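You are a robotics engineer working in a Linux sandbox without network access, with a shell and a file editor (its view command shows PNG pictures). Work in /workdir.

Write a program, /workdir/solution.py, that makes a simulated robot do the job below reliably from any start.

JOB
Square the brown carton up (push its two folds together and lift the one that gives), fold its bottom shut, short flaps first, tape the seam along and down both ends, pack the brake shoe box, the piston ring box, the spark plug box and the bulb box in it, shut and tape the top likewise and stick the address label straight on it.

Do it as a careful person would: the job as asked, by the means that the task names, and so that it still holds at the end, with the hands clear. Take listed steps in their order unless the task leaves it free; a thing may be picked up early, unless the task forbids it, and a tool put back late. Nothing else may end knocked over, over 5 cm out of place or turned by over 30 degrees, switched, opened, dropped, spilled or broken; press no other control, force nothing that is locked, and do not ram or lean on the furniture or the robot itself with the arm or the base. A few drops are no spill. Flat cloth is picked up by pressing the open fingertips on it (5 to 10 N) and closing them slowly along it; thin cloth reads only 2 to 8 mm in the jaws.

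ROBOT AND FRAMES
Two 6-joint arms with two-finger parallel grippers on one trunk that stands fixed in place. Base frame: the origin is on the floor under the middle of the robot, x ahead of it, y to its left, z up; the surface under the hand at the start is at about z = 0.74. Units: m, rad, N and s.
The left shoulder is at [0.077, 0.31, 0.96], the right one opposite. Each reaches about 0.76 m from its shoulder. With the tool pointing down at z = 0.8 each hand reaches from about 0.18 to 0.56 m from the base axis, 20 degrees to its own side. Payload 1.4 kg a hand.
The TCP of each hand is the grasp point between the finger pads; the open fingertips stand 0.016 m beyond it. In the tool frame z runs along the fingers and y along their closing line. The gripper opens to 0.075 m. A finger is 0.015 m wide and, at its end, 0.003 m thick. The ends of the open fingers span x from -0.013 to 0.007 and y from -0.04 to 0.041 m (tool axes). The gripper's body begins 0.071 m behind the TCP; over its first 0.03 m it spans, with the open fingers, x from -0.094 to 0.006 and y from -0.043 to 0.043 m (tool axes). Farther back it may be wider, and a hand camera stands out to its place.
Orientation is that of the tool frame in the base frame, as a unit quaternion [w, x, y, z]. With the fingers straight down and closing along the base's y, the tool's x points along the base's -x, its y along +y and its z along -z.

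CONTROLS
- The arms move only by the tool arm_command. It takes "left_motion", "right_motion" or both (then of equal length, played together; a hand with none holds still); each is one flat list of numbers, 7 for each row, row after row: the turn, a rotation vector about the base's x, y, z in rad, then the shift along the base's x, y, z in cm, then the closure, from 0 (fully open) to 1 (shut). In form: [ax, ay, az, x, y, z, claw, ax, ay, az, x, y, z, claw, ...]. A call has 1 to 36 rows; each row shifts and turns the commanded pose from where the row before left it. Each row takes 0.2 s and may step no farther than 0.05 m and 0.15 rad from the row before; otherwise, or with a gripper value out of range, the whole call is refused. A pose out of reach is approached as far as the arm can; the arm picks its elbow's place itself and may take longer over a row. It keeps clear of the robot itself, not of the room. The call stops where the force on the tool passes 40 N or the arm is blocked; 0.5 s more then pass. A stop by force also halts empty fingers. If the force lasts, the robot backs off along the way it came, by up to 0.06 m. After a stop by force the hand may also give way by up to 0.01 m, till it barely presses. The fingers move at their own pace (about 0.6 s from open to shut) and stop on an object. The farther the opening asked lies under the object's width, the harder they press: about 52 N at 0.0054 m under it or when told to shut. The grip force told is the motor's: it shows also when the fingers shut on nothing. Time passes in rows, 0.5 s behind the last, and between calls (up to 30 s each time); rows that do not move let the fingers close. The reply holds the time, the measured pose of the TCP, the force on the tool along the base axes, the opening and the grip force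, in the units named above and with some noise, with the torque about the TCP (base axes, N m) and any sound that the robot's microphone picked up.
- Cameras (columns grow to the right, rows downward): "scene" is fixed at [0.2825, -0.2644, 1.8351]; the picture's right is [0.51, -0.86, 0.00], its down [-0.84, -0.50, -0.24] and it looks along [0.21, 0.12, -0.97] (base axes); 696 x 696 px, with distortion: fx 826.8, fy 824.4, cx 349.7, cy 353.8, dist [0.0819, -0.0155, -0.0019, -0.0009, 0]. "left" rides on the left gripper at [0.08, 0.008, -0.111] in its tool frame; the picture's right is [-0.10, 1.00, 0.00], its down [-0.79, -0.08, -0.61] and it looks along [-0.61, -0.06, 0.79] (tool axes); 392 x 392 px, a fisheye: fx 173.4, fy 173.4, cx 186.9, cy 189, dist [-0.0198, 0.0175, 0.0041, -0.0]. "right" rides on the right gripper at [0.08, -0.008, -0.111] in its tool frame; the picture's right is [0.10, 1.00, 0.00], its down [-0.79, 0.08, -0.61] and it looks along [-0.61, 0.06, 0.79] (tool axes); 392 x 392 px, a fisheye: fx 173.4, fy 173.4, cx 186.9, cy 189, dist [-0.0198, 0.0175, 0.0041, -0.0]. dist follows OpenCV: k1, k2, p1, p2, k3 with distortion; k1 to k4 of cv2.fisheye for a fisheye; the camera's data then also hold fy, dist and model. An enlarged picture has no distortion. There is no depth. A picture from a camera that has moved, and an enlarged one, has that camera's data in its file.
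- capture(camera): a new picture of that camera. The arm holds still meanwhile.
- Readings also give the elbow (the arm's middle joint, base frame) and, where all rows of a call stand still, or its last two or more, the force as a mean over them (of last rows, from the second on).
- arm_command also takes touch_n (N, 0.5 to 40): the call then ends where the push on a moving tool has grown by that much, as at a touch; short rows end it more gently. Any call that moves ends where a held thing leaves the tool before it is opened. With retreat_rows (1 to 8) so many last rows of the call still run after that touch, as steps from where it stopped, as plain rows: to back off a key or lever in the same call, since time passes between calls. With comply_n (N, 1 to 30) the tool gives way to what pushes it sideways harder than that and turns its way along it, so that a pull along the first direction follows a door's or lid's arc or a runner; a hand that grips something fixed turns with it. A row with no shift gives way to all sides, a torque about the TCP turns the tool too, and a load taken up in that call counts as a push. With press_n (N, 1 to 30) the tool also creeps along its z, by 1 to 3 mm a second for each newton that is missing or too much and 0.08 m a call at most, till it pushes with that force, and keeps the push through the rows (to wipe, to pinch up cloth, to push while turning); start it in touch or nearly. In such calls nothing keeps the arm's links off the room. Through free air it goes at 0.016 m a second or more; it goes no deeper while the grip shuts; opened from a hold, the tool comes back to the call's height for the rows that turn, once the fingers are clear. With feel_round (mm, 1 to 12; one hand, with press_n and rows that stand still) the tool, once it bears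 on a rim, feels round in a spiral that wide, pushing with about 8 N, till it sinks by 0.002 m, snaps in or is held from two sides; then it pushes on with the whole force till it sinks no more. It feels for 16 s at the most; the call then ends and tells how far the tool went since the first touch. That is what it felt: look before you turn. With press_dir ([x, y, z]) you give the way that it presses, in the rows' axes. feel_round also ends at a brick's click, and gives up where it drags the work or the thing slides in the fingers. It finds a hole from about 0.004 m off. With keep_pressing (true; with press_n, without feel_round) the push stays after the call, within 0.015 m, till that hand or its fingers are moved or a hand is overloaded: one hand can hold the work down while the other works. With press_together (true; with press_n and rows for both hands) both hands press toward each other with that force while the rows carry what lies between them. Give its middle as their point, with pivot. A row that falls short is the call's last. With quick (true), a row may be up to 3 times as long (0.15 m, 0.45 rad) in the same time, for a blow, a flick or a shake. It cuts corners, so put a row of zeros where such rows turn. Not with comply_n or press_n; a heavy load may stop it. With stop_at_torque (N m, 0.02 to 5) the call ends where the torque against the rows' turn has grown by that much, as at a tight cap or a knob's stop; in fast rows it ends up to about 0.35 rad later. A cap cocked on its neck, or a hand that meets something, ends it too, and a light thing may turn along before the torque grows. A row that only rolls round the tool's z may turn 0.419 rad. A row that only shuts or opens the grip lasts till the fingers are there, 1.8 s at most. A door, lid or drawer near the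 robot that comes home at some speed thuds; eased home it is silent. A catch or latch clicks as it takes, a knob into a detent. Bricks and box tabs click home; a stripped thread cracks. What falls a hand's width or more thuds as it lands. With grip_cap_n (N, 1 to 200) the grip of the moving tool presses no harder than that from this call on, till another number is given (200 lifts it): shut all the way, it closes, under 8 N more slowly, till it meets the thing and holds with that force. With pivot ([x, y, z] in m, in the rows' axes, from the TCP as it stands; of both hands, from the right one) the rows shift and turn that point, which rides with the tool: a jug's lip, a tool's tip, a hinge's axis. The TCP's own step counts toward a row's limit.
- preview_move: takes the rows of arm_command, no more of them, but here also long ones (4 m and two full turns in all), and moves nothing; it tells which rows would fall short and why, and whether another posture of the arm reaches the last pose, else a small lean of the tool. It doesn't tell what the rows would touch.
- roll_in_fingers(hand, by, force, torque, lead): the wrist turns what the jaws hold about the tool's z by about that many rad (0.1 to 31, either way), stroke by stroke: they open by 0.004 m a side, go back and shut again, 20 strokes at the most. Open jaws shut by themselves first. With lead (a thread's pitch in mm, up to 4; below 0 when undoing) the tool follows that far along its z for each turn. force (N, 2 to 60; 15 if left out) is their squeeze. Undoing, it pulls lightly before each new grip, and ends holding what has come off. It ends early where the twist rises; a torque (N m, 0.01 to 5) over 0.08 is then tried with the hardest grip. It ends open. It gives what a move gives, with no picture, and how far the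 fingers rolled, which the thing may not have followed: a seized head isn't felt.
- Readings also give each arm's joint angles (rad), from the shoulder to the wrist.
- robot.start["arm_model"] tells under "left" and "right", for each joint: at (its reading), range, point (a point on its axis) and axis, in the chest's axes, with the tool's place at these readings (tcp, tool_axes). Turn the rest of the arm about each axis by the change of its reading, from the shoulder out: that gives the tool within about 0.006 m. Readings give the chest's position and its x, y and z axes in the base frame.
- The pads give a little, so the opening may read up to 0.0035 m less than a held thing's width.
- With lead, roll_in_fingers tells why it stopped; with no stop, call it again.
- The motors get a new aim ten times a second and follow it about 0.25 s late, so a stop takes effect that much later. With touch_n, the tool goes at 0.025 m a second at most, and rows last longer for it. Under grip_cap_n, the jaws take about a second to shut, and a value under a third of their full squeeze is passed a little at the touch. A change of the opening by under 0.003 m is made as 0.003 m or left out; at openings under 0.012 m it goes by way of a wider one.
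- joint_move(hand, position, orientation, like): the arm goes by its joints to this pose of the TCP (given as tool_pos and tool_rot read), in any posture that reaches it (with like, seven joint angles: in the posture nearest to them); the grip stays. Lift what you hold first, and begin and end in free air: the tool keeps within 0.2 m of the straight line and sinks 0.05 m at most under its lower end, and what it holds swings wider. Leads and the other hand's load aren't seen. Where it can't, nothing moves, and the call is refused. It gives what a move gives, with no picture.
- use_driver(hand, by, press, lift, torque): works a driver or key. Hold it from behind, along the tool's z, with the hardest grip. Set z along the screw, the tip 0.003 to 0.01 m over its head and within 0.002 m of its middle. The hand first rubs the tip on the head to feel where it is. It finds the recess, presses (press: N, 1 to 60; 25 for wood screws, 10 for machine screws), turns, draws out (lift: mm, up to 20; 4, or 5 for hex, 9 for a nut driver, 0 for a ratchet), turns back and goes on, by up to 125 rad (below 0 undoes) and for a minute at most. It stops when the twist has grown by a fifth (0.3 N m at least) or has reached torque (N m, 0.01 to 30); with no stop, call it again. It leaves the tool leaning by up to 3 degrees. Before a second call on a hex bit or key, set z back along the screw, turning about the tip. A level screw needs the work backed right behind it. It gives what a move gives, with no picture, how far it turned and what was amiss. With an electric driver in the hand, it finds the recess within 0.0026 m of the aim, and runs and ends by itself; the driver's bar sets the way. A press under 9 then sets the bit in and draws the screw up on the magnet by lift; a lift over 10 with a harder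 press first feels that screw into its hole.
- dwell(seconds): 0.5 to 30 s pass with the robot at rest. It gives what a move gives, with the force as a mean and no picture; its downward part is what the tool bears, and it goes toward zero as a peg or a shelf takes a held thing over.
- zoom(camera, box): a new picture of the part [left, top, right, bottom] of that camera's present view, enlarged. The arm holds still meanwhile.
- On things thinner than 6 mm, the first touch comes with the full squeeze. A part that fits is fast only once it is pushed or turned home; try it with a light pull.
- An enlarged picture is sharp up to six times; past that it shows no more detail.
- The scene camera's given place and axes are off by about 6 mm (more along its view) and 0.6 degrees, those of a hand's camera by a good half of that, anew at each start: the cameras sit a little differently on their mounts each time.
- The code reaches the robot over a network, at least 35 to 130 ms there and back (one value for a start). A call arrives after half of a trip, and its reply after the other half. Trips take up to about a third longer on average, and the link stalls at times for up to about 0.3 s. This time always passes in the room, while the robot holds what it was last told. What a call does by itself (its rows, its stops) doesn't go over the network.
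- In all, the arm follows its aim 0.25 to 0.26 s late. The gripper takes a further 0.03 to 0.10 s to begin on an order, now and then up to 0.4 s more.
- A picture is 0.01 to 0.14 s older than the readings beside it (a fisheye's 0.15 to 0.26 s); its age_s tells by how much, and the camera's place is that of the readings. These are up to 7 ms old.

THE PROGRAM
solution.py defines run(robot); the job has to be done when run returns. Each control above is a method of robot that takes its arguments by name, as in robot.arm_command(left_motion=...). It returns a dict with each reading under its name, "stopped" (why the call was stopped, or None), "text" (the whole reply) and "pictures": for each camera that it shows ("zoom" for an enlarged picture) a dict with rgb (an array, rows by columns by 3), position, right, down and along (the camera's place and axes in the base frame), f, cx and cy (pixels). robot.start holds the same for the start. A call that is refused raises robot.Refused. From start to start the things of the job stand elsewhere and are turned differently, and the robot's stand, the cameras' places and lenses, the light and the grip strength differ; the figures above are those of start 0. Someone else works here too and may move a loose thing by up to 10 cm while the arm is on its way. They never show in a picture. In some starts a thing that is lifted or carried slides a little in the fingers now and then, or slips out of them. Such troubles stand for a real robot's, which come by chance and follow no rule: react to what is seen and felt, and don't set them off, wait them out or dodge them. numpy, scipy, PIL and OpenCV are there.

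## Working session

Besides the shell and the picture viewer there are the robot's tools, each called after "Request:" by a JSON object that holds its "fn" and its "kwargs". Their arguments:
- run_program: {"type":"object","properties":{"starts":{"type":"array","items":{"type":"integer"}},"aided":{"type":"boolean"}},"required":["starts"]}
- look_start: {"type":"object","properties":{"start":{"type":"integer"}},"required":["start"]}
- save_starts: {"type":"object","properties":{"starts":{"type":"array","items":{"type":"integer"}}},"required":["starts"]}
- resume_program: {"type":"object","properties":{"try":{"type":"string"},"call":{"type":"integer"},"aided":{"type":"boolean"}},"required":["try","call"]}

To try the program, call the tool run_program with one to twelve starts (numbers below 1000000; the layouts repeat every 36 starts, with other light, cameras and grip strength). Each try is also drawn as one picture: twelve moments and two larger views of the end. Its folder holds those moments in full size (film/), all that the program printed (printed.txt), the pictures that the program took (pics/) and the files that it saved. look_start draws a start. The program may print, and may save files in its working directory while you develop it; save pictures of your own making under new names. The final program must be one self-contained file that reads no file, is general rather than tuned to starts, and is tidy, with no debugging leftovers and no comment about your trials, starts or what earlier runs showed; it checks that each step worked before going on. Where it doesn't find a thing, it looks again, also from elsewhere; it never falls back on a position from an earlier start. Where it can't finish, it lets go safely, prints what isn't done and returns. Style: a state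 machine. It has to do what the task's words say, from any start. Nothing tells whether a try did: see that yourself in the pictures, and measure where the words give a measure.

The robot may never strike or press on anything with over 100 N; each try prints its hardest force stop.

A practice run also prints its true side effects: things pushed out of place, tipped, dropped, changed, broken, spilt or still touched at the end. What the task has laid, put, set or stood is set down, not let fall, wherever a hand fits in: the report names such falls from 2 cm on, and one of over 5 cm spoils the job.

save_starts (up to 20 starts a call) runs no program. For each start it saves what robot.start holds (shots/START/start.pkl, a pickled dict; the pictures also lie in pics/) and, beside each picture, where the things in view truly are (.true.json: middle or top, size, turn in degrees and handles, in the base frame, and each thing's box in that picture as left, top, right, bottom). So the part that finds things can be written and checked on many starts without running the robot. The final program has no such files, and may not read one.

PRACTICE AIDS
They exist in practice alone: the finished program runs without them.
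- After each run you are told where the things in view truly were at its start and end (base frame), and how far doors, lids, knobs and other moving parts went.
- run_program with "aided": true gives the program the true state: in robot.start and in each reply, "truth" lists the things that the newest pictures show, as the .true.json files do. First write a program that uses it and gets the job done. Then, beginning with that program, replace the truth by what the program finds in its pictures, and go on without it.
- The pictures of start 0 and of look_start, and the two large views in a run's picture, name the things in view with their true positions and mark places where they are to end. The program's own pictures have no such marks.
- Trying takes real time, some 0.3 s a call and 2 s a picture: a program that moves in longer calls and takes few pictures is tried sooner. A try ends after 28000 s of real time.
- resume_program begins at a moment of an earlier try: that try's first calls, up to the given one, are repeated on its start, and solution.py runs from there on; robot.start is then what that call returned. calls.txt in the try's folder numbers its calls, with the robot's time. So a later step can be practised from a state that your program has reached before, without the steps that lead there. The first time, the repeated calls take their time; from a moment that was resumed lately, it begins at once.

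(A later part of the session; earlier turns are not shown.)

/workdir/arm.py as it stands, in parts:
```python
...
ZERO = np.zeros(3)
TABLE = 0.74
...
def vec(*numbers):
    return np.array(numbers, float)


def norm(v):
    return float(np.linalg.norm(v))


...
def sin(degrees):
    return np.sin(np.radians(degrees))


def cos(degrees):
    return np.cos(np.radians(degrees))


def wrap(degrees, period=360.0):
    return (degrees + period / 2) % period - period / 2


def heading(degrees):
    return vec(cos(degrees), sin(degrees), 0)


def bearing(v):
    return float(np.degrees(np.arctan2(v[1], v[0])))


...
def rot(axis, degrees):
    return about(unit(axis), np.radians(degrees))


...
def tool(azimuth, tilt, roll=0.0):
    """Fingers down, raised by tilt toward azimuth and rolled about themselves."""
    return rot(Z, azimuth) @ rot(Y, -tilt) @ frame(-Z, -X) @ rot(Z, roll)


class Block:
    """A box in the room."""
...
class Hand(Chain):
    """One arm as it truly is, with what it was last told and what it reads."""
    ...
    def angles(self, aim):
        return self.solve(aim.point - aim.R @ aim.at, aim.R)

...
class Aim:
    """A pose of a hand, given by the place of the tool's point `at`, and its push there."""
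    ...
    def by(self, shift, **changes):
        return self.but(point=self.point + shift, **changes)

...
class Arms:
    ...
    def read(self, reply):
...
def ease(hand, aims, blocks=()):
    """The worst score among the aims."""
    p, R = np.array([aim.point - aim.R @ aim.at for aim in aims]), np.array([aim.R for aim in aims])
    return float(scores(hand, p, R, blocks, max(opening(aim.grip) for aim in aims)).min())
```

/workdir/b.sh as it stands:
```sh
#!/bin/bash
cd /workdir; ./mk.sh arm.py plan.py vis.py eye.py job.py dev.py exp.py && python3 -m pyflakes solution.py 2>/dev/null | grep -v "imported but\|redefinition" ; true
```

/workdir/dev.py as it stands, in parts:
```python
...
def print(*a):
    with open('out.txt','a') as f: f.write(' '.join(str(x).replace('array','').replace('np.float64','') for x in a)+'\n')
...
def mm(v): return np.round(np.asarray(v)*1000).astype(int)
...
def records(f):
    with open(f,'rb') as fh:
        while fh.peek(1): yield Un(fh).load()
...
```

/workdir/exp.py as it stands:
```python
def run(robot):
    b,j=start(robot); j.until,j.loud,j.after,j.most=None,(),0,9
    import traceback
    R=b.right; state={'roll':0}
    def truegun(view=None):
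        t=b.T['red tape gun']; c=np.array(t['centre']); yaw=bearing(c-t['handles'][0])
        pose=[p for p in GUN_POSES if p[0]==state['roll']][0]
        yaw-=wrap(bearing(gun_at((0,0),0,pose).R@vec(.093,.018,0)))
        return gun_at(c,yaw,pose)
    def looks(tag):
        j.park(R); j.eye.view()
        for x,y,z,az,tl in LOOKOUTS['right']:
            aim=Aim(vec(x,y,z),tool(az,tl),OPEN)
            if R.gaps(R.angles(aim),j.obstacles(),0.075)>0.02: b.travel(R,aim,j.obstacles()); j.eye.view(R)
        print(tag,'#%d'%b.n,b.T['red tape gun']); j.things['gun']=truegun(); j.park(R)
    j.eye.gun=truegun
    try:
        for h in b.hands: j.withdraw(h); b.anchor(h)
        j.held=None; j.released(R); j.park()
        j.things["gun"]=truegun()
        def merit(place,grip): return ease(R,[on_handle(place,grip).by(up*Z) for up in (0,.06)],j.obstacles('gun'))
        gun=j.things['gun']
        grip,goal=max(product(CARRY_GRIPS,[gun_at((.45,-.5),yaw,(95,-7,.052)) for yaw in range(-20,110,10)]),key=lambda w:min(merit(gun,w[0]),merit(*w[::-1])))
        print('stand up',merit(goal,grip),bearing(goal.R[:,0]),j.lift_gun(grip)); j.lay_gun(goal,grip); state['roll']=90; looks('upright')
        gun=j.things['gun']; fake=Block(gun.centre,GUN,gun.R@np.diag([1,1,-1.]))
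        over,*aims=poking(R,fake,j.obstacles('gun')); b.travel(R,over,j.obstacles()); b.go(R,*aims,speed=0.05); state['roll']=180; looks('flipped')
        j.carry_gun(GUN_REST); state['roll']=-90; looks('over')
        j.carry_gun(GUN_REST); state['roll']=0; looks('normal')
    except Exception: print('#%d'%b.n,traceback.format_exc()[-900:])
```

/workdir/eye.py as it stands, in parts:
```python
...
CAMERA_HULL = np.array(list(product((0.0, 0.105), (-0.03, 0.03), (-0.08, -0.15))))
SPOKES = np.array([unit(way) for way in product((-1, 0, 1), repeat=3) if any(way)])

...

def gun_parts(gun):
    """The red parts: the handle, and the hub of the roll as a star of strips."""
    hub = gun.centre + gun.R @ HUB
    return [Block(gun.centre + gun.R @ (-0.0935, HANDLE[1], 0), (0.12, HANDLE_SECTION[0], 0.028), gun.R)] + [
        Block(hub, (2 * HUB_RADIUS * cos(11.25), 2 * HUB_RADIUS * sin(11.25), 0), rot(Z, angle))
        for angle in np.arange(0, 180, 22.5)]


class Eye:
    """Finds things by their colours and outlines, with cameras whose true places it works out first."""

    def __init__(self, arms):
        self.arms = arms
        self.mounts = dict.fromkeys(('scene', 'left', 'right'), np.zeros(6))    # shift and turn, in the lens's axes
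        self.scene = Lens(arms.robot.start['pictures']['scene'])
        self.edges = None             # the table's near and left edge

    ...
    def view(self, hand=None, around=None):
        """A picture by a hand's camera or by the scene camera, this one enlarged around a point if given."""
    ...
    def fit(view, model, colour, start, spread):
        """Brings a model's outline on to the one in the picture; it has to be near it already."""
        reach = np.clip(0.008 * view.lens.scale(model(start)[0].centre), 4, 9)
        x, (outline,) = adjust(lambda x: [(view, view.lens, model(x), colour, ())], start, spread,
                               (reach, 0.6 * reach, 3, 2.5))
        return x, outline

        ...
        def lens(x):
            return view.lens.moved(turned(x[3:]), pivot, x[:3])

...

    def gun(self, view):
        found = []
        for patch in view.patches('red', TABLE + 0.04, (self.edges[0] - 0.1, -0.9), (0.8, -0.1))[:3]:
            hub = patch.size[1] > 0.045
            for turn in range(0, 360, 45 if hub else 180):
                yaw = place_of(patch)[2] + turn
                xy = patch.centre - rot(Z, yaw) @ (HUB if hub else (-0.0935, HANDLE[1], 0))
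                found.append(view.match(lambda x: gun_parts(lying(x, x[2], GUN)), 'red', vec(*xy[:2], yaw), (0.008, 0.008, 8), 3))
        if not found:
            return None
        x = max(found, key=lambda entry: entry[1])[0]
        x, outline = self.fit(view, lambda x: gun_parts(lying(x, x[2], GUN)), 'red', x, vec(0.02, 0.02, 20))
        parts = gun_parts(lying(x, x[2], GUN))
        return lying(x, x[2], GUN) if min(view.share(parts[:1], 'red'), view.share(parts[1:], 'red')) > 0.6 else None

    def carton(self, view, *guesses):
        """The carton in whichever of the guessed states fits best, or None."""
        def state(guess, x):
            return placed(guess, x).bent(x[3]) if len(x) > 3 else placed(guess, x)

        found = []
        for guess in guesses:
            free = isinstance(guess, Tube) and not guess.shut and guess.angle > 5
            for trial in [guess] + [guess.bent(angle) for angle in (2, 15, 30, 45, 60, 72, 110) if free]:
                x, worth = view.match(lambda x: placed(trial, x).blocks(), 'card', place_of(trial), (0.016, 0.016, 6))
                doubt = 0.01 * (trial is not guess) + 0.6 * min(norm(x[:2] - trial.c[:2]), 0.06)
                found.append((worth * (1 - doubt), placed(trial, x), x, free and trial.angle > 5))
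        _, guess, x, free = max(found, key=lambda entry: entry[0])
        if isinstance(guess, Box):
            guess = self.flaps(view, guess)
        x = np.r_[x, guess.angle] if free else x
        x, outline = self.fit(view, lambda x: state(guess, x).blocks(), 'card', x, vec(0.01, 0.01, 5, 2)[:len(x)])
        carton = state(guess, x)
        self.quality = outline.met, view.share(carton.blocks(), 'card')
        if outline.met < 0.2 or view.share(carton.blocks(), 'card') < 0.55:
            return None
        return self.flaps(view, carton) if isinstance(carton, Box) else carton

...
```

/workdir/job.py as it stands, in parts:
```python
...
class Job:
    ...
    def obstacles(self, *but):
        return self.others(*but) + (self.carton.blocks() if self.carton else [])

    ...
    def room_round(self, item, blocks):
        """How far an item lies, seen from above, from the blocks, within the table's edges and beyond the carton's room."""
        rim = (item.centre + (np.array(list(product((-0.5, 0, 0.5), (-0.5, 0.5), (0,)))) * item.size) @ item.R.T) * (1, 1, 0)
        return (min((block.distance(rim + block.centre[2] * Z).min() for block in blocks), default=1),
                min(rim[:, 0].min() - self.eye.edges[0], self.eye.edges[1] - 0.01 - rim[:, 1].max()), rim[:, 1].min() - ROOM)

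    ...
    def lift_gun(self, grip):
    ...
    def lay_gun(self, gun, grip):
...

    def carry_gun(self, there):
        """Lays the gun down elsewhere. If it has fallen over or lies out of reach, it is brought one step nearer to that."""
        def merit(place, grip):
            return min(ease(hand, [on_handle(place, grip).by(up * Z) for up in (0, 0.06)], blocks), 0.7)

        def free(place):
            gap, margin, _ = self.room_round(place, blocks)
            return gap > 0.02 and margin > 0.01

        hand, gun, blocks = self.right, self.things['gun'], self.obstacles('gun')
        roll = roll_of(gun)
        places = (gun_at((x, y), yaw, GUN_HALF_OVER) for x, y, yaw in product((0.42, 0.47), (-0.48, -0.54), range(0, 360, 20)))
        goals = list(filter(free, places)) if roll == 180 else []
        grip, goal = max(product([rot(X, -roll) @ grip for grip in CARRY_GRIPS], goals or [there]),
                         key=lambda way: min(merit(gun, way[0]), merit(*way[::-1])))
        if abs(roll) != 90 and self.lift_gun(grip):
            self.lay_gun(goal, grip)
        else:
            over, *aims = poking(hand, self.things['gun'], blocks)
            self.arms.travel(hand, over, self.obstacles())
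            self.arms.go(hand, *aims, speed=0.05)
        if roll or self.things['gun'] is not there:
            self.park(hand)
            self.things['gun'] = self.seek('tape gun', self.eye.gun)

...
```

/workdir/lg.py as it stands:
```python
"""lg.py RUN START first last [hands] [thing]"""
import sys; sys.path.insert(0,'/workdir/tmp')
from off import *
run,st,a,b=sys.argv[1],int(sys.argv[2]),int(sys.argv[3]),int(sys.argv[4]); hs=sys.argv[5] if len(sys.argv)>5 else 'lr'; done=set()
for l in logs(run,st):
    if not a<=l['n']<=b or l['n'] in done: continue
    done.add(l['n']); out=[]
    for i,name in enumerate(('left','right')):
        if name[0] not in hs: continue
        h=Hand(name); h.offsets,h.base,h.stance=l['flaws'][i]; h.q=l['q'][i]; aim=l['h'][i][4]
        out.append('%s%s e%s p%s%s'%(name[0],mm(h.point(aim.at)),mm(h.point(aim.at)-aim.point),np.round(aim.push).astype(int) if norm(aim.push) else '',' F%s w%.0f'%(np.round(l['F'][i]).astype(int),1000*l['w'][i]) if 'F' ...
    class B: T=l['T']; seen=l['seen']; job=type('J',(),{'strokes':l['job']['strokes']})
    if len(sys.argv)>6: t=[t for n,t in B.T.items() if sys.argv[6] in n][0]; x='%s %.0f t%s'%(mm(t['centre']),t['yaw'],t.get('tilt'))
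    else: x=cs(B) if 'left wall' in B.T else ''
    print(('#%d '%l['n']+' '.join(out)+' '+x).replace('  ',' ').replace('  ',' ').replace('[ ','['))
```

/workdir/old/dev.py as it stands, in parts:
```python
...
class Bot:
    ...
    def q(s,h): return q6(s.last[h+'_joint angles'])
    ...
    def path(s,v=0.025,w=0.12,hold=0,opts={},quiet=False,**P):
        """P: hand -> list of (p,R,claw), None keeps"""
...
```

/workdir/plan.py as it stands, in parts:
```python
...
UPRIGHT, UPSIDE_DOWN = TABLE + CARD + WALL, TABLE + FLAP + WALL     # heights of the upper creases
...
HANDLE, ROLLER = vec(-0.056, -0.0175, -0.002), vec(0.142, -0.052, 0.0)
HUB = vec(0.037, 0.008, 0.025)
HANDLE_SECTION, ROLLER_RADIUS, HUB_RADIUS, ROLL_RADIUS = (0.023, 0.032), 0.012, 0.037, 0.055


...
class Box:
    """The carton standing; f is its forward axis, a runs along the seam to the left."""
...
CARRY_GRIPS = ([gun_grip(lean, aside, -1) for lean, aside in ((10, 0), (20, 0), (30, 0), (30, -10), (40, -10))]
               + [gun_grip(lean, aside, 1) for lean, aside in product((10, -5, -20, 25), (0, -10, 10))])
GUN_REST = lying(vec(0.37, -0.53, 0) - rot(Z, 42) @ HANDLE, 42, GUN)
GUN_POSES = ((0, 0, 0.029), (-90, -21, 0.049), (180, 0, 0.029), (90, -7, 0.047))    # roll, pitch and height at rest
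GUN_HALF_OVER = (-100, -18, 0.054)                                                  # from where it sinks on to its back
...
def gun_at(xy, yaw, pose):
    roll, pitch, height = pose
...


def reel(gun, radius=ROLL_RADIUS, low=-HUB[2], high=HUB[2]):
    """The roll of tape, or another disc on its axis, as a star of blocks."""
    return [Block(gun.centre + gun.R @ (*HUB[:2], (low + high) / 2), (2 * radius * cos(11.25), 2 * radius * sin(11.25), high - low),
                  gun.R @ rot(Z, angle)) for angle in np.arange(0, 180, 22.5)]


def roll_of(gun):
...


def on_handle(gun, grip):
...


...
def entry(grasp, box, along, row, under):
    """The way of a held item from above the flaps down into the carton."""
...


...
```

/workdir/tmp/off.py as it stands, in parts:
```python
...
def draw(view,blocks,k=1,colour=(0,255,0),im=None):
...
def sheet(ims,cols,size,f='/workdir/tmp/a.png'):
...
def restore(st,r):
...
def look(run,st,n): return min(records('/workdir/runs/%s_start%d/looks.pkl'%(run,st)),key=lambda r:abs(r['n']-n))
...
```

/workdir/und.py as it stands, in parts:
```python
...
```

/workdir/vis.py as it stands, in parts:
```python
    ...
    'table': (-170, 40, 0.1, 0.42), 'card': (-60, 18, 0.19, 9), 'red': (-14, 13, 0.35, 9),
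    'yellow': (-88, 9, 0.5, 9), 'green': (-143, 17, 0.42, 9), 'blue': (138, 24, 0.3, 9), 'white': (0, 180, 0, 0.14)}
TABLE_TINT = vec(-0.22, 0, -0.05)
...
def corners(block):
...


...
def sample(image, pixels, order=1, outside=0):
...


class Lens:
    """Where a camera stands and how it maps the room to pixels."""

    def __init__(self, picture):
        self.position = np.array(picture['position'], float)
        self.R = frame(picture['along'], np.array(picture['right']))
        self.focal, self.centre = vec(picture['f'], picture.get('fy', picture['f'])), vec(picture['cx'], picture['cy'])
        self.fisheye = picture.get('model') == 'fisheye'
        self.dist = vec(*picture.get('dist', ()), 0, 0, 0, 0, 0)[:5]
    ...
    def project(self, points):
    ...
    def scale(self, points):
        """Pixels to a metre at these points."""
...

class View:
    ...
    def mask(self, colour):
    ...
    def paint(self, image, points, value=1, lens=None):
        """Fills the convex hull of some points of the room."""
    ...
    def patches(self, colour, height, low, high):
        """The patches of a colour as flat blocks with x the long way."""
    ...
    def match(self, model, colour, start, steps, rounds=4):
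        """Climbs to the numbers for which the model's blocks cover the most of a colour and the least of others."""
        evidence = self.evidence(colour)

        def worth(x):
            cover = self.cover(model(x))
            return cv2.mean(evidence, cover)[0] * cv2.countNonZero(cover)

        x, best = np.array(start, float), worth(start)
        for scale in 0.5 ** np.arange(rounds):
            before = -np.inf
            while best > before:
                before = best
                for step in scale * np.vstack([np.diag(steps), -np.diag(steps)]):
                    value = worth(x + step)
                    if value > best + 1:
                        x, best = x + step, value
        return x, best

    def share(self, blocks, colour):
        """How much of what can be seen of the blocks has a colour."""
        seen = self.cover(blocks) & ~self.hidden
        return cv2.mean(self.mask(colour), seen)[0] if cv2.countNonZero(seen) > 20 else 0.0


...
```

View /workdir/runs/109_start9/film.png

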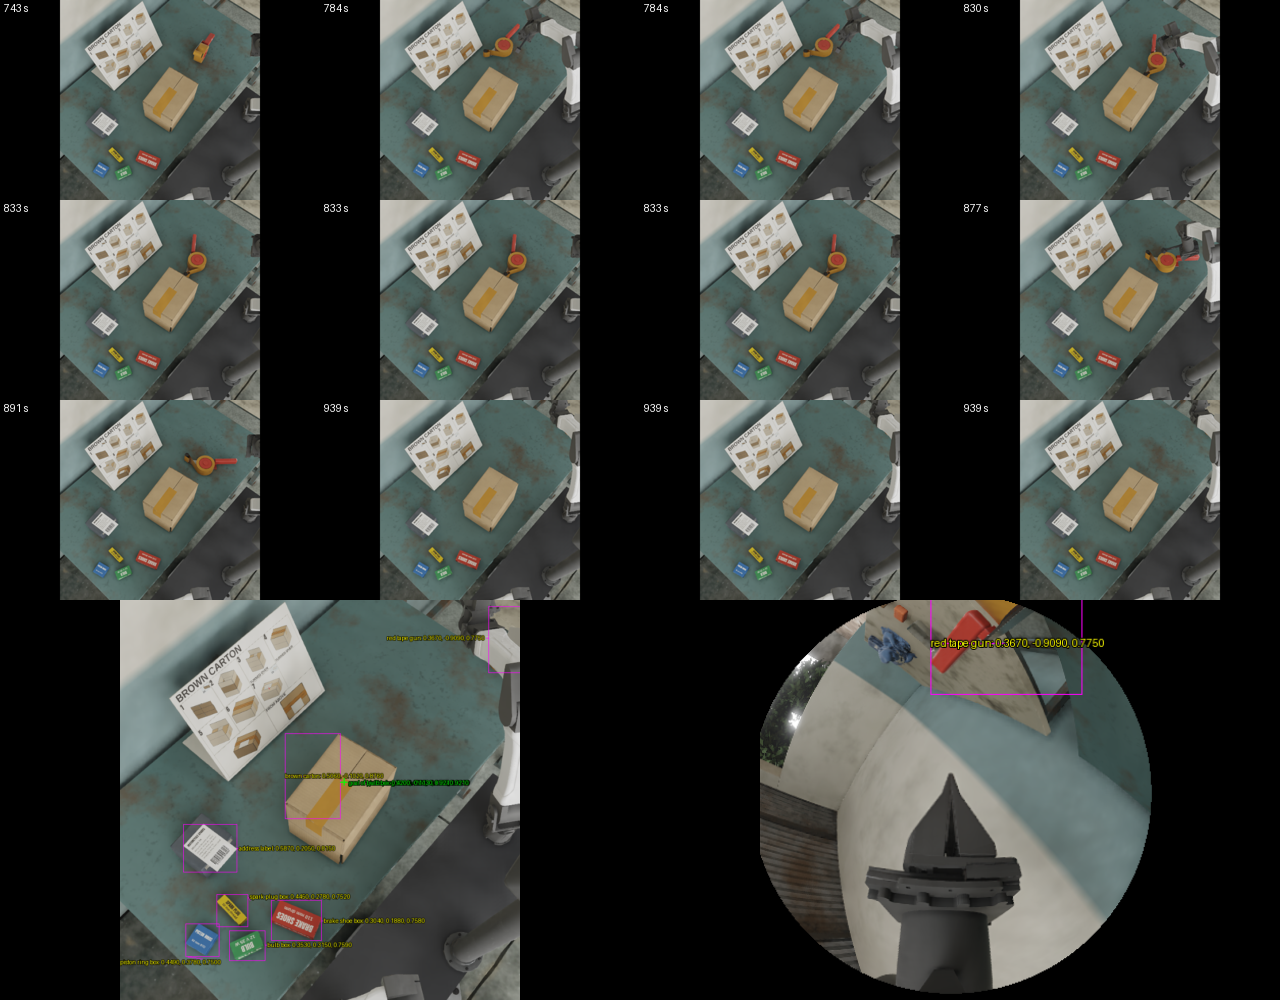

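```bash
cd /workdir && python3 - <<'E'
j=open('job.py').read()
a=j.index("    def carry_gun(self, there):"); b=j.index("        if abs(roll) != 90 and")
j=j[:a]+'''    def carry_gun(self, there):
        """Lays the gun down elsewhere. If it has fallen over or lies out of reach, it is brought one step nearer to that."""
        def merit(way):
            grip, goal = way
            aims = [on_handle(place, grip).by(up * Z) for place in (gun, goal) for up in (0, 0.06)]
            return min(ease(hand, aims, blocks), 0.7) - 0.3 * max(2, norm(hand.angles(aims[0]) - hand.angles(aims[-1])))

        def free(place):
            gap, margin, _ = self.room_round(place, blocks)
            return gap > 0.02 and margin > 0.01

        hand, gun, blocks = self.right, self.things['gun'], self.obstacles('gun')
        roll = roll_of(gun)
        places = (gun_at((x, y), yaw, GUN_HALF_OVER) for x, y, yaw in product((0.4, 0.45), (-0.48, -0.54), range(0, 360, 20)))
        goals = list(filter(free, places)) if roll == 180 else []
        grip, goal = max(product([rot(X, -roll) @ grip for grip in CARRY_GRIPS], goals or [there]), key=merit)
'''+j[b:]
open('job.py','w').write(j)
E
./b.sh; python3 und.py
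```

```text
undefined set()
```

Request:
{"fn": "resume_program", "kwargs": {"try": "109_start9", "call": 416, "aided": true}}

```text
start 9: the program ran to its end; ended at 951 s after 24 calls; force stops 0; side effects: spares gun is still touched; picture: runs/110_start9/film.png
truly, at the start (base frame, m): brown carton middle [0.401, -0.091, 0.742], turned -82.0 degrees; brake shoe box middle [0.304, 0.188, 0.758], turned 19.0 degrees; brown carton inside top [0.357, -0.097, 0.828], turned -82.0 degrees; piston ring box middle [0.451, 0.114, 0.75], turned 153.0 degrees; spark plug box middle [0.601, 0.076, 0.752], turned 138.0 degrees; bulb box middle [0.353, 0.315, 0.759], turned 66.0 degrees; address label middle [0.587, 0.205, 0.815], turned -85.0 degrees; brown carton left bottom flap middle [0.307, -0.069, 0.749], turned to 0.0 degrees (shut 90.0, open 0.0); brown carton front bottom flap middle [0.308, -0.104, 0.742], turned to 0.0 degrees (shut 90.0, open 0.0); brown carton left wall middle [0.396, -0.056, 0.749], turned to 2.0 degrees (shut 90.0, open 0.0); brown carton back bottom flap middle [0.333, -0.273, 0.752], turned to 0.0 degrees (shut 90.0, open 0.0); brown carton back wall middle [0.425, -0.259, 0.752], turned to 178.0 degrees (shut 90.0, open 0.0); brown carton left top flap middle [0.485, -0.043, 0.749], turned to 0.0 degrees (shut 90.0, open 0.0); brown carton front top flap middle [0.494, -0.077, 0.742], turned to 0.0 degrees (shut 90.0, open 0.0); brown carton back top flap middle [0.518, -0.245, 0.752], turned to 0.0 degrees (shut 90.0, open 0.0)
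truly, at the end (base frame, m): brown carton middle [0.506, -0.102, 0.876], turned 97.0 degrees; brake shoe box middle [0.304, 0.188, 0.758], turned 19.0 degrees; brown carton inside top [0.42, -0.113, 0.921], turned 97.0 degrees; piston ring box middle [0.449, 0.378, 0.75], turned -168.0 degrees; spark plug box middle [0.445, 0.278, 0.752], turned 177.0 degrees; bulb box middle [0.353, 0.315, 0.759], turned 66.0 degrees; address label middle [0.587, 0.205, 0.815], turned -85.0 degrees; red tape gun middle [0.464, -0.491, 0.867], turned -15.0 degrees; brown carton left wall middle [0.435, -0.233, 0.876], turned to 89.3 degrees (shut 90.0, open 0.0); brown carton left top flap middle [0.435, -0.233, 0.787], turned to -0.2 degrees (shut 90.0, open 0.0); brown carton left bottom flap middle [0.43, -0.19, 0.923], turned to 90.0 degrees (shut 90.0, open 0.0); brown carton back wall middle [0.333, -0.122, 0.876], turned to 90.7 degrees (shut 90.0, open 0.0); brown carton back top flap middle [0.333, -0.122, 0.783], turned to -0.4 degrees (shut 90.0, open 0.0); brown carton back bottom flap middle [0.376, -0.117, 0.927], turned to 90.2 degrees (shut 90.0, open 0.0); brown carton front bottom flap middle [0.463, -0.107, 0.927], turned to 90.3 degrees (shut 90.0, open 0.0)
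truly, parts that move: brown carton left bottom flap turns from 90 (shut) to 0 (open) degrees: 0 at the start, 0 to 90 on the way, 90 at the end; brown carton front bottom flap turns from 90 (shut) to 0 (open) degrees: 0 at the start, 0 to 90.3 on the way, 90.3 at the end; brown carton left wall turns from 90 (shut) to 0 (open) degrees: 2 at the start, 2 to 89.3 on the way, 89.3 at the end; brown carton back bottom flap turns from 90 (shut) to 0 (open) degrees: 0 at the start, 0 to 90.2 on the way, 90.2 at the end; brown carton back wall turns from 90 (shut) to 0 (open) degrees: 178 at the start, 90.7 to 178 on the way, 90.7 at the end; brown carton left top flap turns from 90 (shut) to 0 (open) degrees: 0 at the start, -0.2 to 0 on the way, -0.2 at the end; brown carton front top flap turns from 90 (shut) to 0 (open) degrees: 0 at the start, 0 to 0 on the way, 0 at the end; brown carton back top flap turns from 90 (shut) to 0 (open) degrees: 0 at the start, -0.4 to 0 on the way, -0.4 at the end
```

```bash
cd /workdir && cat runs/110_start9/out.txt
```

```text
resumed 109_start9 416 tape dt -0.10 d 0.002
stand up -0.4375262513335413 -20.0 True
  #433 !limit right [0. 0. 0. 8. 0. 0.]
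  #435 !limit right [ 0.  0.  0. 11.  0.  0.]
  #437 !limit right [ 0.  0.  0. 13.  0.  0.]
  #439 !limit right [ 0.  0.  0. 15.  0.  0.]
  #440 !limit right [ 0.  0.  0. 13.  0.  0.]
  #440 stopped in row 4 (right hand): the arm was blocked (forearm  [-1.  1.  0.] [ 2. -0. -1.]
#440                               ~~~~~~~~~^^^^^^^^^^^
  File "solution.py", line 1860, in lay_gun
    self.arms.go(hand, aim, speed=0.04)
    ~~~~~~~~~~~~^^^^^^^^^^^^^^^^^^^^^^^
  File "solution.py", line 434, in go
    self.move(**{hand.name: list(aims)}, **options)
    ~~~~~~~~~^^^^^^^^^^^^^^^^^^^^^^^^^^^^^^^^^^^^^^
  File "solution.py", line 356, in move
    self.play({hand: c + c[-1:] * hold for hand, c in commands.items()}, **options)
    ~~~~~~~~~^^^^^^^^^^^^^^^^^^^^^^^^^^^^^^^^^^^^^^^^^^^^^^^^^^^^^^^^^^^^^^^^^^^^^^
  File "solution.py", line 2512, in play
    try: super().play(commands,**o)
         ~~~~~~~~~~~~^^^^^^^^^^^^^^
  File "solution.py", line 396, in play
    raise Trouble('a move was cut short: ' + reply['stopped'][:110])
<run_path>.Trouble: a move was cut short: stopped in row 4 (right hand): the arm was blocked (forearm on something outside); the commanded pose is now t
```

```bash
cd /workdir && cat > tmp/t32.py <<'E'
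import sys; sys.path.insert(0,'/workdir/tmp')
from off import *
L,R=Hand('left'),Hand('right'); L.other,R.other=R,L; L.q=L.angles(Aim(vec(.22,.5,1),tool(50,30))); R.q=L.q.copy()
box=Box((.39,-.11),15,UPSIDE_DOWN); blocks=box.blocks()
def best(gun,roll,pose,places):
    out=[]
    for i,g in enumerate(CARRY_GRIPS):
        g=rot(X,-roll)@g; a=[on_handle(gun,g).by(u*Z) for u in (0,.06)]; m0=ease(R,a,blocks)
        if m0<0.15: continue
        for (x,y),yaw in product(places,range(0,360,20)):
            b=[on_handle(gun_at((x,y),yaw,pose),g).by(u*Z) for u in (0,.06)]; m=min(m0,ease(R,b,blocks),0.7); d=norm(R.angles(a[0])-R.angles(b[1]))
            out.append((round(m-0.3*max(0,d-2),2),round(m,2),round(d,1),i,x,y,yaw))
    return max(out) if out else None
P=list(product((.4,.45),(-.48,-.54)))
for yaw in range(0,360,45):
    gun=gun_at((.44,-.5),yaw,GUN_POSES[2]); print('flipped',yaw,best(gun,180,GUN_HALF_OVER,P),best(gun,180,(100,-7,0.054),P))
for pose in ((95,-7,.052),(-85,-18,.054)): print(pose,best(GUN_REST,0,pose,P))
E
python3 tmp/t32.py
```

```text
flipped 0 (0.69, 0.7, 2.0, 3, 0.45, -0.54, 320) (0.6, 0.67, 2.2, 0, 0.45, -0.54, 0)
flipped 45 (0.62, 0.62, 1.5, 8, 0.4, -0.48, 320) (0.7, 0.7, 2.0, 10, 0.45, -0.54, 100)
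flipped 90 (0.7, 0.7, 2.0, 12, 0.45, -0.48, 160) (0.7, 0.7, 2.0, 13, 0.4, -0.54, 120)
flipped 135 (0.7, 0.7, 1.9, 12, 0.4, -0.54, 180) (0.7, 0.7, 2.0, 13, 0.45, -0.48, 120)
flipped 180 (0.7, 0.7, 1.9, 12, 0.4, -0.48, 180) (0.7, 0.7, 2.0, 11, 0.45, -0.48, 140)
flipped 225 (0.7, 0.7, 2.0, 11, 0.45, -0.54, 180) (0.7, 0.7, 2.0, 13, 0.45, -0.48, 140)
flipped 270 (0.7, 0.7, 2.0, 6, 0.45, -0.54, 220) (0.53, 0.7, 2.6, 7, 0.4, -0.48, 120)
flipped 315 (0.67, 0.67, 1.9, 3, 0.4, -0.54, 220) (0.51, 0.67, 2.5, 0, 0.45, -0.54, 0)
(95, -7, 0.052) (0.22, 0.7, 3.6, 9, 0.4, -0.54, 180)
(-85, -18, 0.054) (0.7, 0.7, 2.0, 10, 0.4, -0.54, 100)
```

```bash
cd /workdir && python3 - <<'E'
e=open('exp.py').read()
a=e.index("        grip,goal=max("); b=e.index("        gun=j.things['gun']; fake")
e=e[:a]+"""        grip,goal=CARRY_GRIPS[10],gun_at((.46,-.54),95,(-85,-18,.054))
        print('stand up',merit(goal,grip),j.lift_gun(grip)); j.lay_gun(goal,grip); state['roll']=-90; looks('upside down')
"""+e[b:]
open('exp.py','w').write(e)
E
./b.sh
```

```text
(no output)
```

Request:
{"fn": "resume_program", "kwargs": {"try": "109_start9", "call": 416, "aided": true}}

```text
start 9: the program ran to its end; ended at 1039 s after 69 calls; force stops 0; side effects: none; picture: runs/111_start9/film.png
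truly, at the start (base frame, m): brown carton middle [0.401, -0.091, 0.742], turned -82.0 degrees; brake shoe box middle [0.304, 0.188, 0.758], turned 19.0 degrees; brown carton inside top [0.357, -0.097, 0.828], turned -82.0 degrees; piston ring box middle [0.451, 0.114, 0.75], turned 153.0 degrees; spark plug box middle [0.601, 0.076, 0.752], turned 138.0 degrees; bulb box middle [0.353, 0.315, 0.759], turned 66.0 degrees; address label middle [0.587, 0.205, 0.815], turned -85.0 degrees; brown carton left bottom flap middle [0.307, -0.069, 0.749], turned to 0.0 degrees (shut 90.0, open 0.0); brown carton front bottom flap middle [0.308, -0.104, 0.742], turned to 0.0 degrees (shut 90.0, open 0.0); brown carton left wall middle [0.396, -0.056, 0.749], turned to 2.0 degrees (shut 90.0, open 0.0); brown carton back bottom flap middle [0.333, -0.273, 0.752], turned to 0.0 degrees (shut 90.0, open 0.0); brown carton back wall middle [0.425, -0.259, 0.752], turned to 178.0 degrees (shut 90.0, open 0.0); brown carton left top flap middle [0.485, -0.043, 0.749], turned to 0.0 degrees (shut 90.0, open 0.0); brown carton front top flap middle [0.494, -0.077, 0.742], turned to 0.0 degrees (shut 90.0, open 0.0); brown carton back top flap middle [0.518, -0.245, 0.752], turned to 0.0 degrees (shut 90.0, open 0.0)
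truly, at the end (base frame, m): brown carton middle [0.506, -0.102, 0.876], turned 97.0 degrees; brake shoe box middle [0.304, 0.188, 0.758], turned 19.0 degrees; brown carton inside top [0.42, -0.113, 0.921], turned 97.0 degrees; piston ring box middle [0.449, 0.378, 0.75], turned -168.0 degrees; spark plug box middle [0.445, 0.278, 0.752], turned 177.0 degrees; bulb box middle [0.353, 0.315, 0.759], turned 66.0 degrees; address label middle [0.587, 0.205, 0.815], turned -85.0 degrees; red tape gun middle [0.397, -0.593, 0.767], turned 150.0 degrees; brown carton left wall middle [0.435, -0.233, 0.876], turned to 89.3 degrees (shut 90.0, open 0.0); brown carton left bottom flap middle [0.43, -0.19, 0.923], turned to 90.0 degrees (shut 90.0, open 0.0); brown carton front bottom flap middle [0.463, -0.107, 0.927], turned to 90.3 degrees (shut 90.0, open 0.0); brown carton back bottom flap middle [0.376, -0.117, 0.927], turned to 90.2 degrees (shut 90.0, open 0.0); brown carton back wall middle [0.333, -0.122, 0.876], turned to 90.7 degrees (shut 90.0, open 0.0); brown carton back top flap middle [0.333, -0.122, 0.783], turned to -0.4 degrees (shut 90.0, open 0.0)
truly, parts that move: brown carton left bottom flap turns from 90 (shut) to 0 (open) degrees: 0 at the start, 0 to 90 on the way, 90 at the end; brown carton front bottom flap turns from 90 (shut) to 0 (open) degrees: 0 at the start, 0 to 90.3 on the way, 90.3 at the end; brown carton left wall turns from 90 (shut) to 0 (open) degrees: 2 at the start, 2 to 89.3 on the way, 89.3 at the end; brown carton back bottom flap turns from 90 (shut) to 0 (open) degrees: 0 at the start, 0 to 90.2 on the way, 90.2 at the end; brown carton back wall turns from 90 (shut) to 0 (open) degrees: 178 at the start, 90.7 to 178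 on the way, 90.7 at the end; brown carton left top flap turns from 90 (shut) to 0 (open) degrees: 0 at the start, -0.2 to 0 on the way, -0.2 at the end; brown carton front top flap turns from 90 (shut) to 0 (open) degrees: 0 at the start, 0 to 0 on the way, 0 at the end; brown carton back top flap turns from 90 (shut) to 0 (open) degrees: 0 at the start, -0.4 to 0 on the way, -0.4 at the end
```

```bash
cd /workdir && cat runs/111_start9/out.txt
```

```text
resumed 109_start9 416 tape dt -0.10 d 0.003
stand up 1.0762828076326494 True
upside down #456 {'name': 'red tape gun', 'centre': [0.467, -0.55, 0.789], 'size': [0.307, 0.125, 0.058], 'yaw': 99.0, 'tilt': 90, 'foot_top_z': [0.676, 0.903], 'handles': [[0.481, -0.642, 0.772]]}
flipped #473 {'name': 'red tape gun', 'centre': [0.325, -0.588, 0.767], 'size': [0.307, 0.125, 0.058], 'yaw': 146.0, 'tilt': 176, 'foot_top_z': [0.727, 0.808], 'handles': [[0.392, -0.655, 0.761]]}
  #485 stopped in row 20 (right hand): the held thing left the tool [1. 1. 0.] [-1.  0.  2.]
#485 avel
    self.go(hand, *vias, goal, *then, free=3, **{'speed': 0.25, 'rate': 60, **options})
    ~~~~~~~^^^^^^^^^^^^^^^^^^^^^^^^^^^^^^^^^^^^^^^^^^^^^^^^^^^^^^^^^^^^^^^^^^^^^^^^^^^^
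  File "solution.py", line 434, in go
    self.move(**{hand.name: list(aims)}, **options)
    ~~~~~~~~~^^^^^^^^^^^^^^^^^^^^^^^^^^^^^^^^^^^^^^
  File "solution.py", line 356, in move
    self.play({hand: c + c[-1:] * hold for hand, c in commands.items()}, **options)
    ~~~~~~~~~^^^^^^^^^^^^^^^^^^^^^^^^^^^^^^^^^^^^^^^^^^^^^^^^^^^^^^^^^^^^^^^^^^^^^^
  File "solution.py", line 2512, in play
    try: super().play(commands,**o)
         ~~~~~~~~~~~~^^^^^^^^^^^^^^
  File "solution.py", line 396, in play
    raise Trouble('a move was cut short: ' + reply['stopped'][:110])
<run_path>.Trouble: a move was cut short: stopped in row 20 (right hand): the held thing left the tool; the commanded pose is now the measured one
```

```bash
cd /workdir && python3 lg.py 111 9 474 486 r "red tape gun" | cut -c1-200; cat > tmp/t33.py <<'E'
import sys; sys.path.insert(0,'/workdir/tmp')
from off import *
rs=[r for r in records('/workdir/runs/111_start9/looks.pkl') if 456<=r['n']<=480]
ims=[]
for r in rs[1:7]:
    e,v=restore(9,r); print(r['n'],r['hand']); C=vec(.325,-.588,.767)
    im=draw(v,[],1); P=v.lens.project(C); s=v.lens.scale(C)*0.22
    M=np.array([[200/s,0,200-P[0]*200/s],[0,200/s,200-P[1]*200/s]]); ims.append(cv2.warpAffine(im,M,(400,400),flags=cv2.INTER_CUBIC))
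sheet(ims,3,400)
E
python3 tmp/t33.py
```

```text
#474 r[219 -499 1002] e[-1 1 2] p F[2 -2 2] w75 [325 -588 767] 146 t176
#475 r[359 -633 829] e[-3 1 -2] p F[-4 5 -2] w60 [325 -588 767] 146 t176
#476 r[361 -635 834] e[-1 -1 3] p F[-4 6 -1] w60 [325 -588 767] 146 t176
#477 r[361 -634 833] e[0 0 2] p F[-5 6 -1] w60 [325 -588 767] 146 t176
#478 r[362 -634 833] e[0 0 2] p F[-5 5 0] w60 [325 -588 767] 146 t176
#479 r[362 -634 833] e[0 0 2] p F[-4 5 0] w60 [325 -588 767] 146 t176
#480 r[362 -634 833] e[0 0 2] p F[-4 5 0] w60 [325 -588 767] 146 t176
#481 r[361 -633 772] e[0 1 1] p F[0 0 1] w60 [325 -588 767] 146 t176
#482 r[362 -634 771] e[1 -1 0] p F[0 -1 1] w60 [325 -588 767] 146 t176
#483 r[362 -636 769] e[1 -2 -2] p F[-3 1 5] w22 [327 -586 769] 148 t172
#484 r[365 -637 825] e[3 -3 -6] p F[0 0 -5] w22 [331 -588 822] 147 t171
#485 r[458 -523 853] e[0 0 0] p F[-1 0 2] w0 [397 -593 767] 150 t176
461 None
464 right
467 right
470 right
473 right
480 right
```

View /workdir/tmp/a.png

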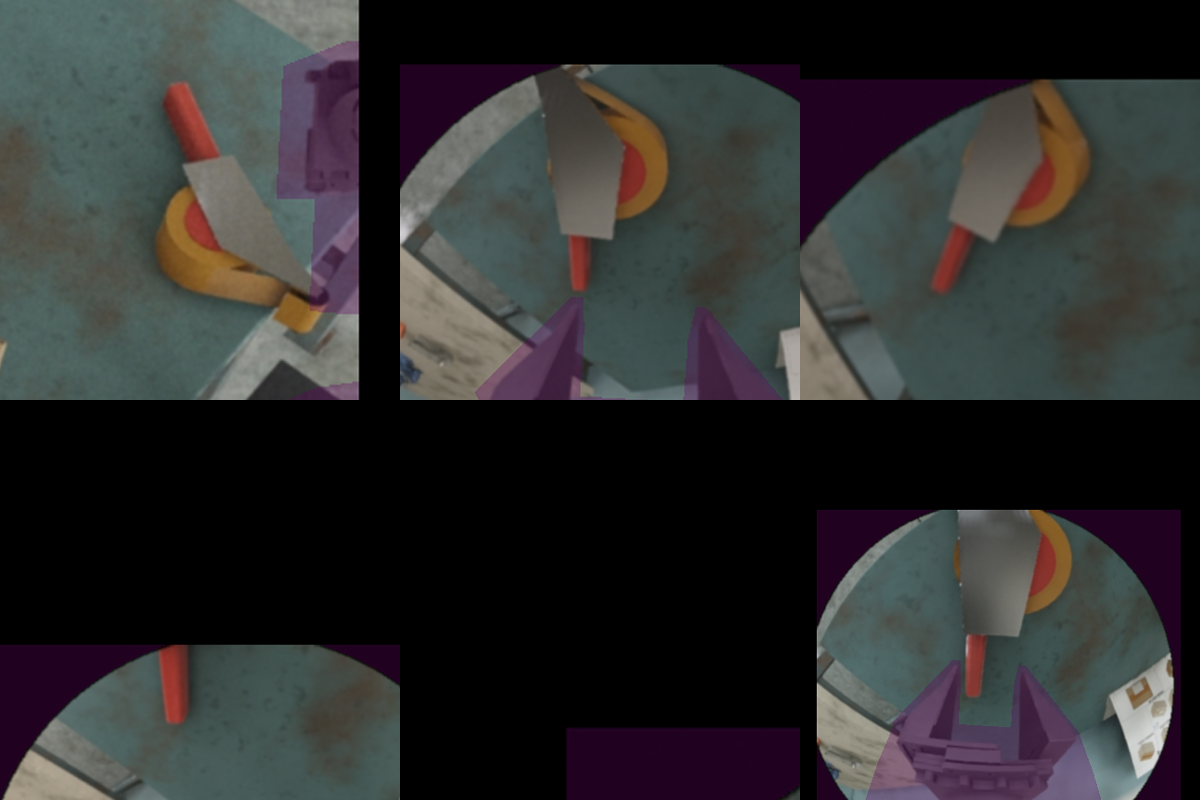

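```bash
cd /workdir && cat > tmp/t33.py <<'E'
import sys; sys.path.insert(0,'/workdir/tmp')
from off import *
ims=[]
for n in (461,464):
    e,v=restore(9,look(111,9,n)); g=gun_at((.325,-.588),146,(180,-4,.027))
    u,w=np.meshgrid(np.arange(-.18,.18,.0005),np.arange(-.09,.09,.0005)); P=g.centre+np.stack([u,w,0*u-.028],-1)@g.R.T
    px=v.lens.project(P); im=np.stack([sample(v.rgb[...,k],px) for k in (2,1,0)],-1).clip(0,255).astype(np.uint8).copy()
    for x in np.arange(-.16,.18,.04): cv2.line(im,(int((x+.18)/.0005),0),(int((x+.18)/.0005),360),(255,255,255),1); cv2.putText(im,'%d'%round(x*1000),(int((x+.18)/.0005)+2,12),0,.4,(255,255,255))
    for y in np.arange(-.08,.09,.04): cv2.line(im,(0,int((y+.09)/.0005)),(720,int((y+.09)/.0005)),(255,255,255),1); cv2.putText(im,'%d'%round(y*1000),(2,int((y+.09)/.0005)-2),0,.4,(255,255,255))
    ims.append(im)
    hub=g.centre+g.R@vec(.037,.055,-.025); p=v.lens.project(hub); print(sample(v.hue,p[None]),sample(v.strength,p[None]))
cv2.imwrite('tmp/a.png',np.vstack(ims))
E
python3 tmp/t33.py
```

```text
[-67.224] [0.834]
[-63.742] [0.796]
```

View /workdir/tmp/a.png

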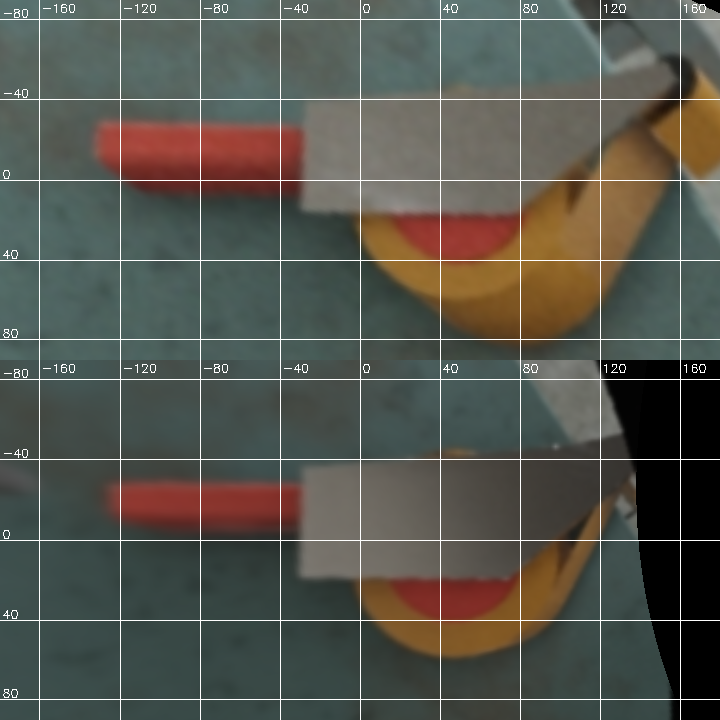

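```bash
cd /workdir && python3 - <<'E'
v=open('vis.py').read()
a=v.index("        x, best = np.array(start, float), worth(start)"); b=v.index("    def share(self")
v=v[:a]+"        return climb(worth, start, steps, rounds)\n\n"+v[b:]
v=v.replace('''class Lens:''','''def climb(worth, start, steps, rounds):
    """Goes uphill in steps that are halved each round; tells where it got to and the worth there."""
    x, best = np.array(start, float), worth(start)
    for scale in 0.5 ** np.arange(rounds):
        before = -np.inf
        while best > before:
            before = best
            for step in scale * np.vstack([np.diag(steps), -np.diag(steps)]):
                value = worth(x + step)
                if value > best + 1:
                    x, best = x + step, value
    return x, best


class Lens:''')
v=v.replace("'white': (0, 180, 0, 0.14)}","'white': (0, 180, 0, 0.14),\n    'tape': (-70, 18, 0.58, 9)}")
open('vis.py','w').write(v)
p=open('plan.py').read()
p=p.replace("(180, 0, 0.029)","(180, -4, 0.027)")
p=p.replace("HUB = vec(0.037, 0.008, 0.025)\n","HUB = vec(0.037, 0.008, 0.025)\nPLATE = np.array([(x, y, -0.028) for x, y in ((-0.039, -0.037), (-0.039, 0.017), (0.07, 0.017), (0.145, -0.045), (0.145, -0.056))])\n")
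p=p.replace('''def reel(gun, radius=ROLL_RADIUS, low=-HUB[2], high=HUB[2]):
    """The roll of tape, or another disc on its axis, as a star of blocks."""
    return [Block(gun.centre + gun.R @ (*HUB[:2], (low + high) / 2), (2 * radius * cos(11.25), 2 * radius * sin(11.25), high - low),
                  gun.R @ rot(Z, angle)) for angle in np.arange(0, 180, 22.5)]
''','''def reel(gun, radius=ROLL_RADIUS, low=-HUB[2]):
    """The roll of tape, or its hub, as a star of blocks."""
    size = 2 * radius * cos(11.25), 2 * radius * sin(11.25), HUB[2] - low
    return [Block(gun.centre + gun.R @ (HUB - size[2] / 2 * Z), size, gun.R @ rot(Z, angle)) for angle in np.arange(0, 180, 22.5)]
''')
open('plan.py','w').write(p)
e=open('eye.py').read()
a=e.index("def gun_parts(gun):"); b=e.index("class Eye:")
e=e[:a]+'''def red_parts(gun):
    """The gun's handle, and the hub of its roll."""
    return [Block(gun.centre + gun.R @ (-0.0935, HANDLE[1], 0), (0.12, HANDLE_SECTION[0], 0.028), gun.R)] + reel(gun, HUB_RADIUS, HUB[2])


def sketch(view, gun):
    """A picture that holds 1 where the gun's handle would show, 2 for its tape, 3 for its hub and 4 for its plate."""
    eye, image = (view.lens.position - gun.centre) @ gun.R, np.zeros(view.shape, np.uint8)
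    handle, face = (1, (corners(red_parts(gun)[0]) - gun.centre) @ gun.R), HUB * (1, 1, np.sign(eye[2]))
    parts = [(2, np.vstack([centre + radius * CIRCLE + side * HUB[2] * Z for side in (1, -1)]))
             for centre, radius in ((HUB * (1, 1, 0), ROLL_RADIUS), (ROLLER, ROLLER_RADIUS))] + [(3, face + HUB_RADIUS * CIRCLE)]
    for value, points in ([handle] + parts if eye[0] > 0 else parts + [handle]) + [(4, PLATE)] * int(eye[2] < 0):
        view.paint(image, gun.centre + points @ gun.R.T, value)
    return image * (1 - view.hidden)


'''+e[b:]
e=e.replace("SPOKES = np","CIRCLE = np.array([heading(angle) for angle in range(0, 360, 20)])\nSPOKES = np")
a=e.index("    def gun(self, view):"); b=e.index("    def carton(self, view, *guesses)")
e=e[:a]+'''    def gun(self, view):
        """The gun on either side or either edge, or None."""
        def total(images, pose, x):
            parts = sketch(view, gun_at(x, x[2], pose))
            masks = [np.uint8(parts == value) for value in (1, 2, 3)]
            return np.array([(cv2.mean(image, mask)[0], cv2.countNonZero(mask)) for image, mask in zip(images, masks)]).T

        colours, region, found = ('red', 'tape', 'red'), ((self.edges[0] - 0.1, -0.9), (0.8, -0.1)), []
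        evidence = [view.evidence(colour) for colour in colours]
        seeds = [patch.centre for colour in colours[:2] for patch in view.patches(colour, TABLE + 0.055, *region)[:2]]
        for pose in GUN_POSES if seeds else ():
            def worth(x):
                return np.dot(*total(evidence, pose, x))

            start = max((vec(*(seed - gun_at(ZERO, yaw, pose).R @ HUB)[:2], yaw) for seed, yaw in product(seeds, range(0, 360, 15))),
                        key=worth)
            x, merit = climb(worth, start, (0.016, 0.016, 12), 5)
            shares, areas = total([view.mask(colour) for colour in colours], pose, x)
            if areas[:2].min() > 20 and shares[areas > 0.1 * areas.sum()].min() > 0.55 and shares[0] > 0.55:
                found.append((merit, pose, x))
        if not found:
            return None
        _, pose, x = max(found, key=lambda entry: entry[0])
        if pose is GUN_POSES[0]:
            x, _ = self.fit(view, lambda x: red_parts(gun_at(x, x[2], pose)), 'red', x, vec(0.02, 0.02, 20))
        return gun_at(x, x[2], pose)

'''+e[b:]
open('eye.py','w').write(e)
E
cat > tmp/t34.py <<'E'
import sys; sys.path.insert(0,'/workdir/tmp')
from off import *
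def check(run,st,sel=lambda r:True,step=1):
    for r in [r for r in records('/workdir/runs/%s_start%d/looks.pkl'%(run,st)) if sel(r)][::step]:
        if r['edges'] is None: continue
        e,v=restore(st,r); t0=time.time(); g=e.gun(v); t=r['T'].get('red tape gun'); seen='red tape gun' in r['seen']
        print(run,st,r['n'],r['hand'],'true',t and (t['tilt'],seen),'->',g and (roll_of(g),mm(g.centre-t['centre'])[:2] if t else '',round(wrap(bearing(g.R[:,0])-t['yaw'])) if t else ''),'%.1fs'%(time.time()-t0))
if __name__=='__main__':
    check(108,9); check(111,9)
E
python3 tmp/t34.py
```

```text
108 9 324 None true (90, True) -> (-90, array([-12,   2]), 0) 1.9s
108 9 327 right true (90, True) -> (-90, array([-12,   1]), 0) 1.0s
108 9 330 right true (90, True) -> (-90, array([-12,   4]), 1) 0.8s
108 9 333 right true (90, True) -> (-90, array([-13,  -3]), 0) 0.9s
108 9 336 right true (90, False) -> None 0.7s
108 9 341 None true (0, False) -> (0, array([-12,  -2]), 1) 1.8s
108 9 342 None true (0, False) -> (0, array([-12,  -2]), 1) 1.7s
108 9 345 right true (0, True) -> (0, array([-15,   1]), 1) 1.1s
108 9 348 right true (0, True) -> (0, array([-15,   2]), 1) 1.0s
108 9 351 right true (0, True) -> (0, array([-15,  -5]), 1) 1.1s
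108 9 354 right true (0, False) -> (0, array([-14,   0]), 1) 1.0s
111 9 428 right true (0, True) -> (0, array([-10,   1]), 0) 1.2s
111 9 444 None true (90, True) -> (-90, array([-13,   3]), 0) 1.9s
111 9 447 right true (90, True) -> (-90, array([-11,   3]), 0) 1.0s
111 9 450 right true (90, True) -> (-90, array([-13,   4]), 1) 0.9s
111 9 453 right true (90, True) -> (-90, array([-13,  -2]), -1) 0.9s
111 9 456 right true (90, False) -> None 1.0s
111 9 461 None true (176, True) -> (180, array([-12,   0]), -2) 1.5s
111 9 464 right true (176, True) -> None 0.9s
111 9 467 right true (176, True) -> (180, array([-11,   2]), 0) 1.0s
111 9 470 right true (176, True) -> None 0.7s
111 9 473 right true (176, False) -> None 1.0s
111 9 480 right true (176, True) -> None 1.0s
```

```bash
cd /workdir && cat > tmp/t35.py <<'E'
import sys; sys.path.insert(0,'/workdir/tmp')
from off import *
ims=[]
for n in (464,470,480):
    e,v=restore(9,look(111,9,n)); g=gun_at((.313,-.588),146,GUN_POSES[2]); s=sketch(v,g)
    print(n,[(round(float(v.mask(c)[s==k].mean()),2),int((s==k).sum())) for k,c in ((1,'red'),(2,'tape'),(3,'red'))],[[(mm(p.centre[:2]),mm(p.size[:2])) for p in v.patches(c,TABLE+.055,(e.edges[0]-.1,-.9),(.8,-.1))[:3]] for c in ('red','tape')])
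    im=draw(v,[],1)
    for k in (1,2,3,4): cv2.drawContours(im,cv2.findContours(np.uint8(s==k),1,1)[0],-1,(0,255,0),1)
    ims.append(im)
sheet(ims,3,400)
E
python3 tmp/t35.py
```

```text
464 [(0.88, 585), (0.76, 1791), (0.61, 812)] [[(array([ 377, -642]), array([91, 27])), (array([ 305, -540]), array([59, 23]))], [(array([ 295, -529]), array([116,  49])), (array([ 705, -298]), array([86, 44])), (array([ 720, -126]), array([6, 6]))]]
470 [(0.89, 1279), (nan, 0), (nan, 0)] [[(array([ 383, -647]), array([95, 29]))], [(array([ 708, -311]), array([88, 38]))]]
480 [(0.82, 1420), (0.72, 2756), (0.58, 1777)] [[(array([ 369, -650]), array([88, 21])), (array([ 305, -540]), array([59, 22]))], [(array([ 693, -317]), array([87, 47])), (array([ 303, -531]), array([99, 44]))]]
```

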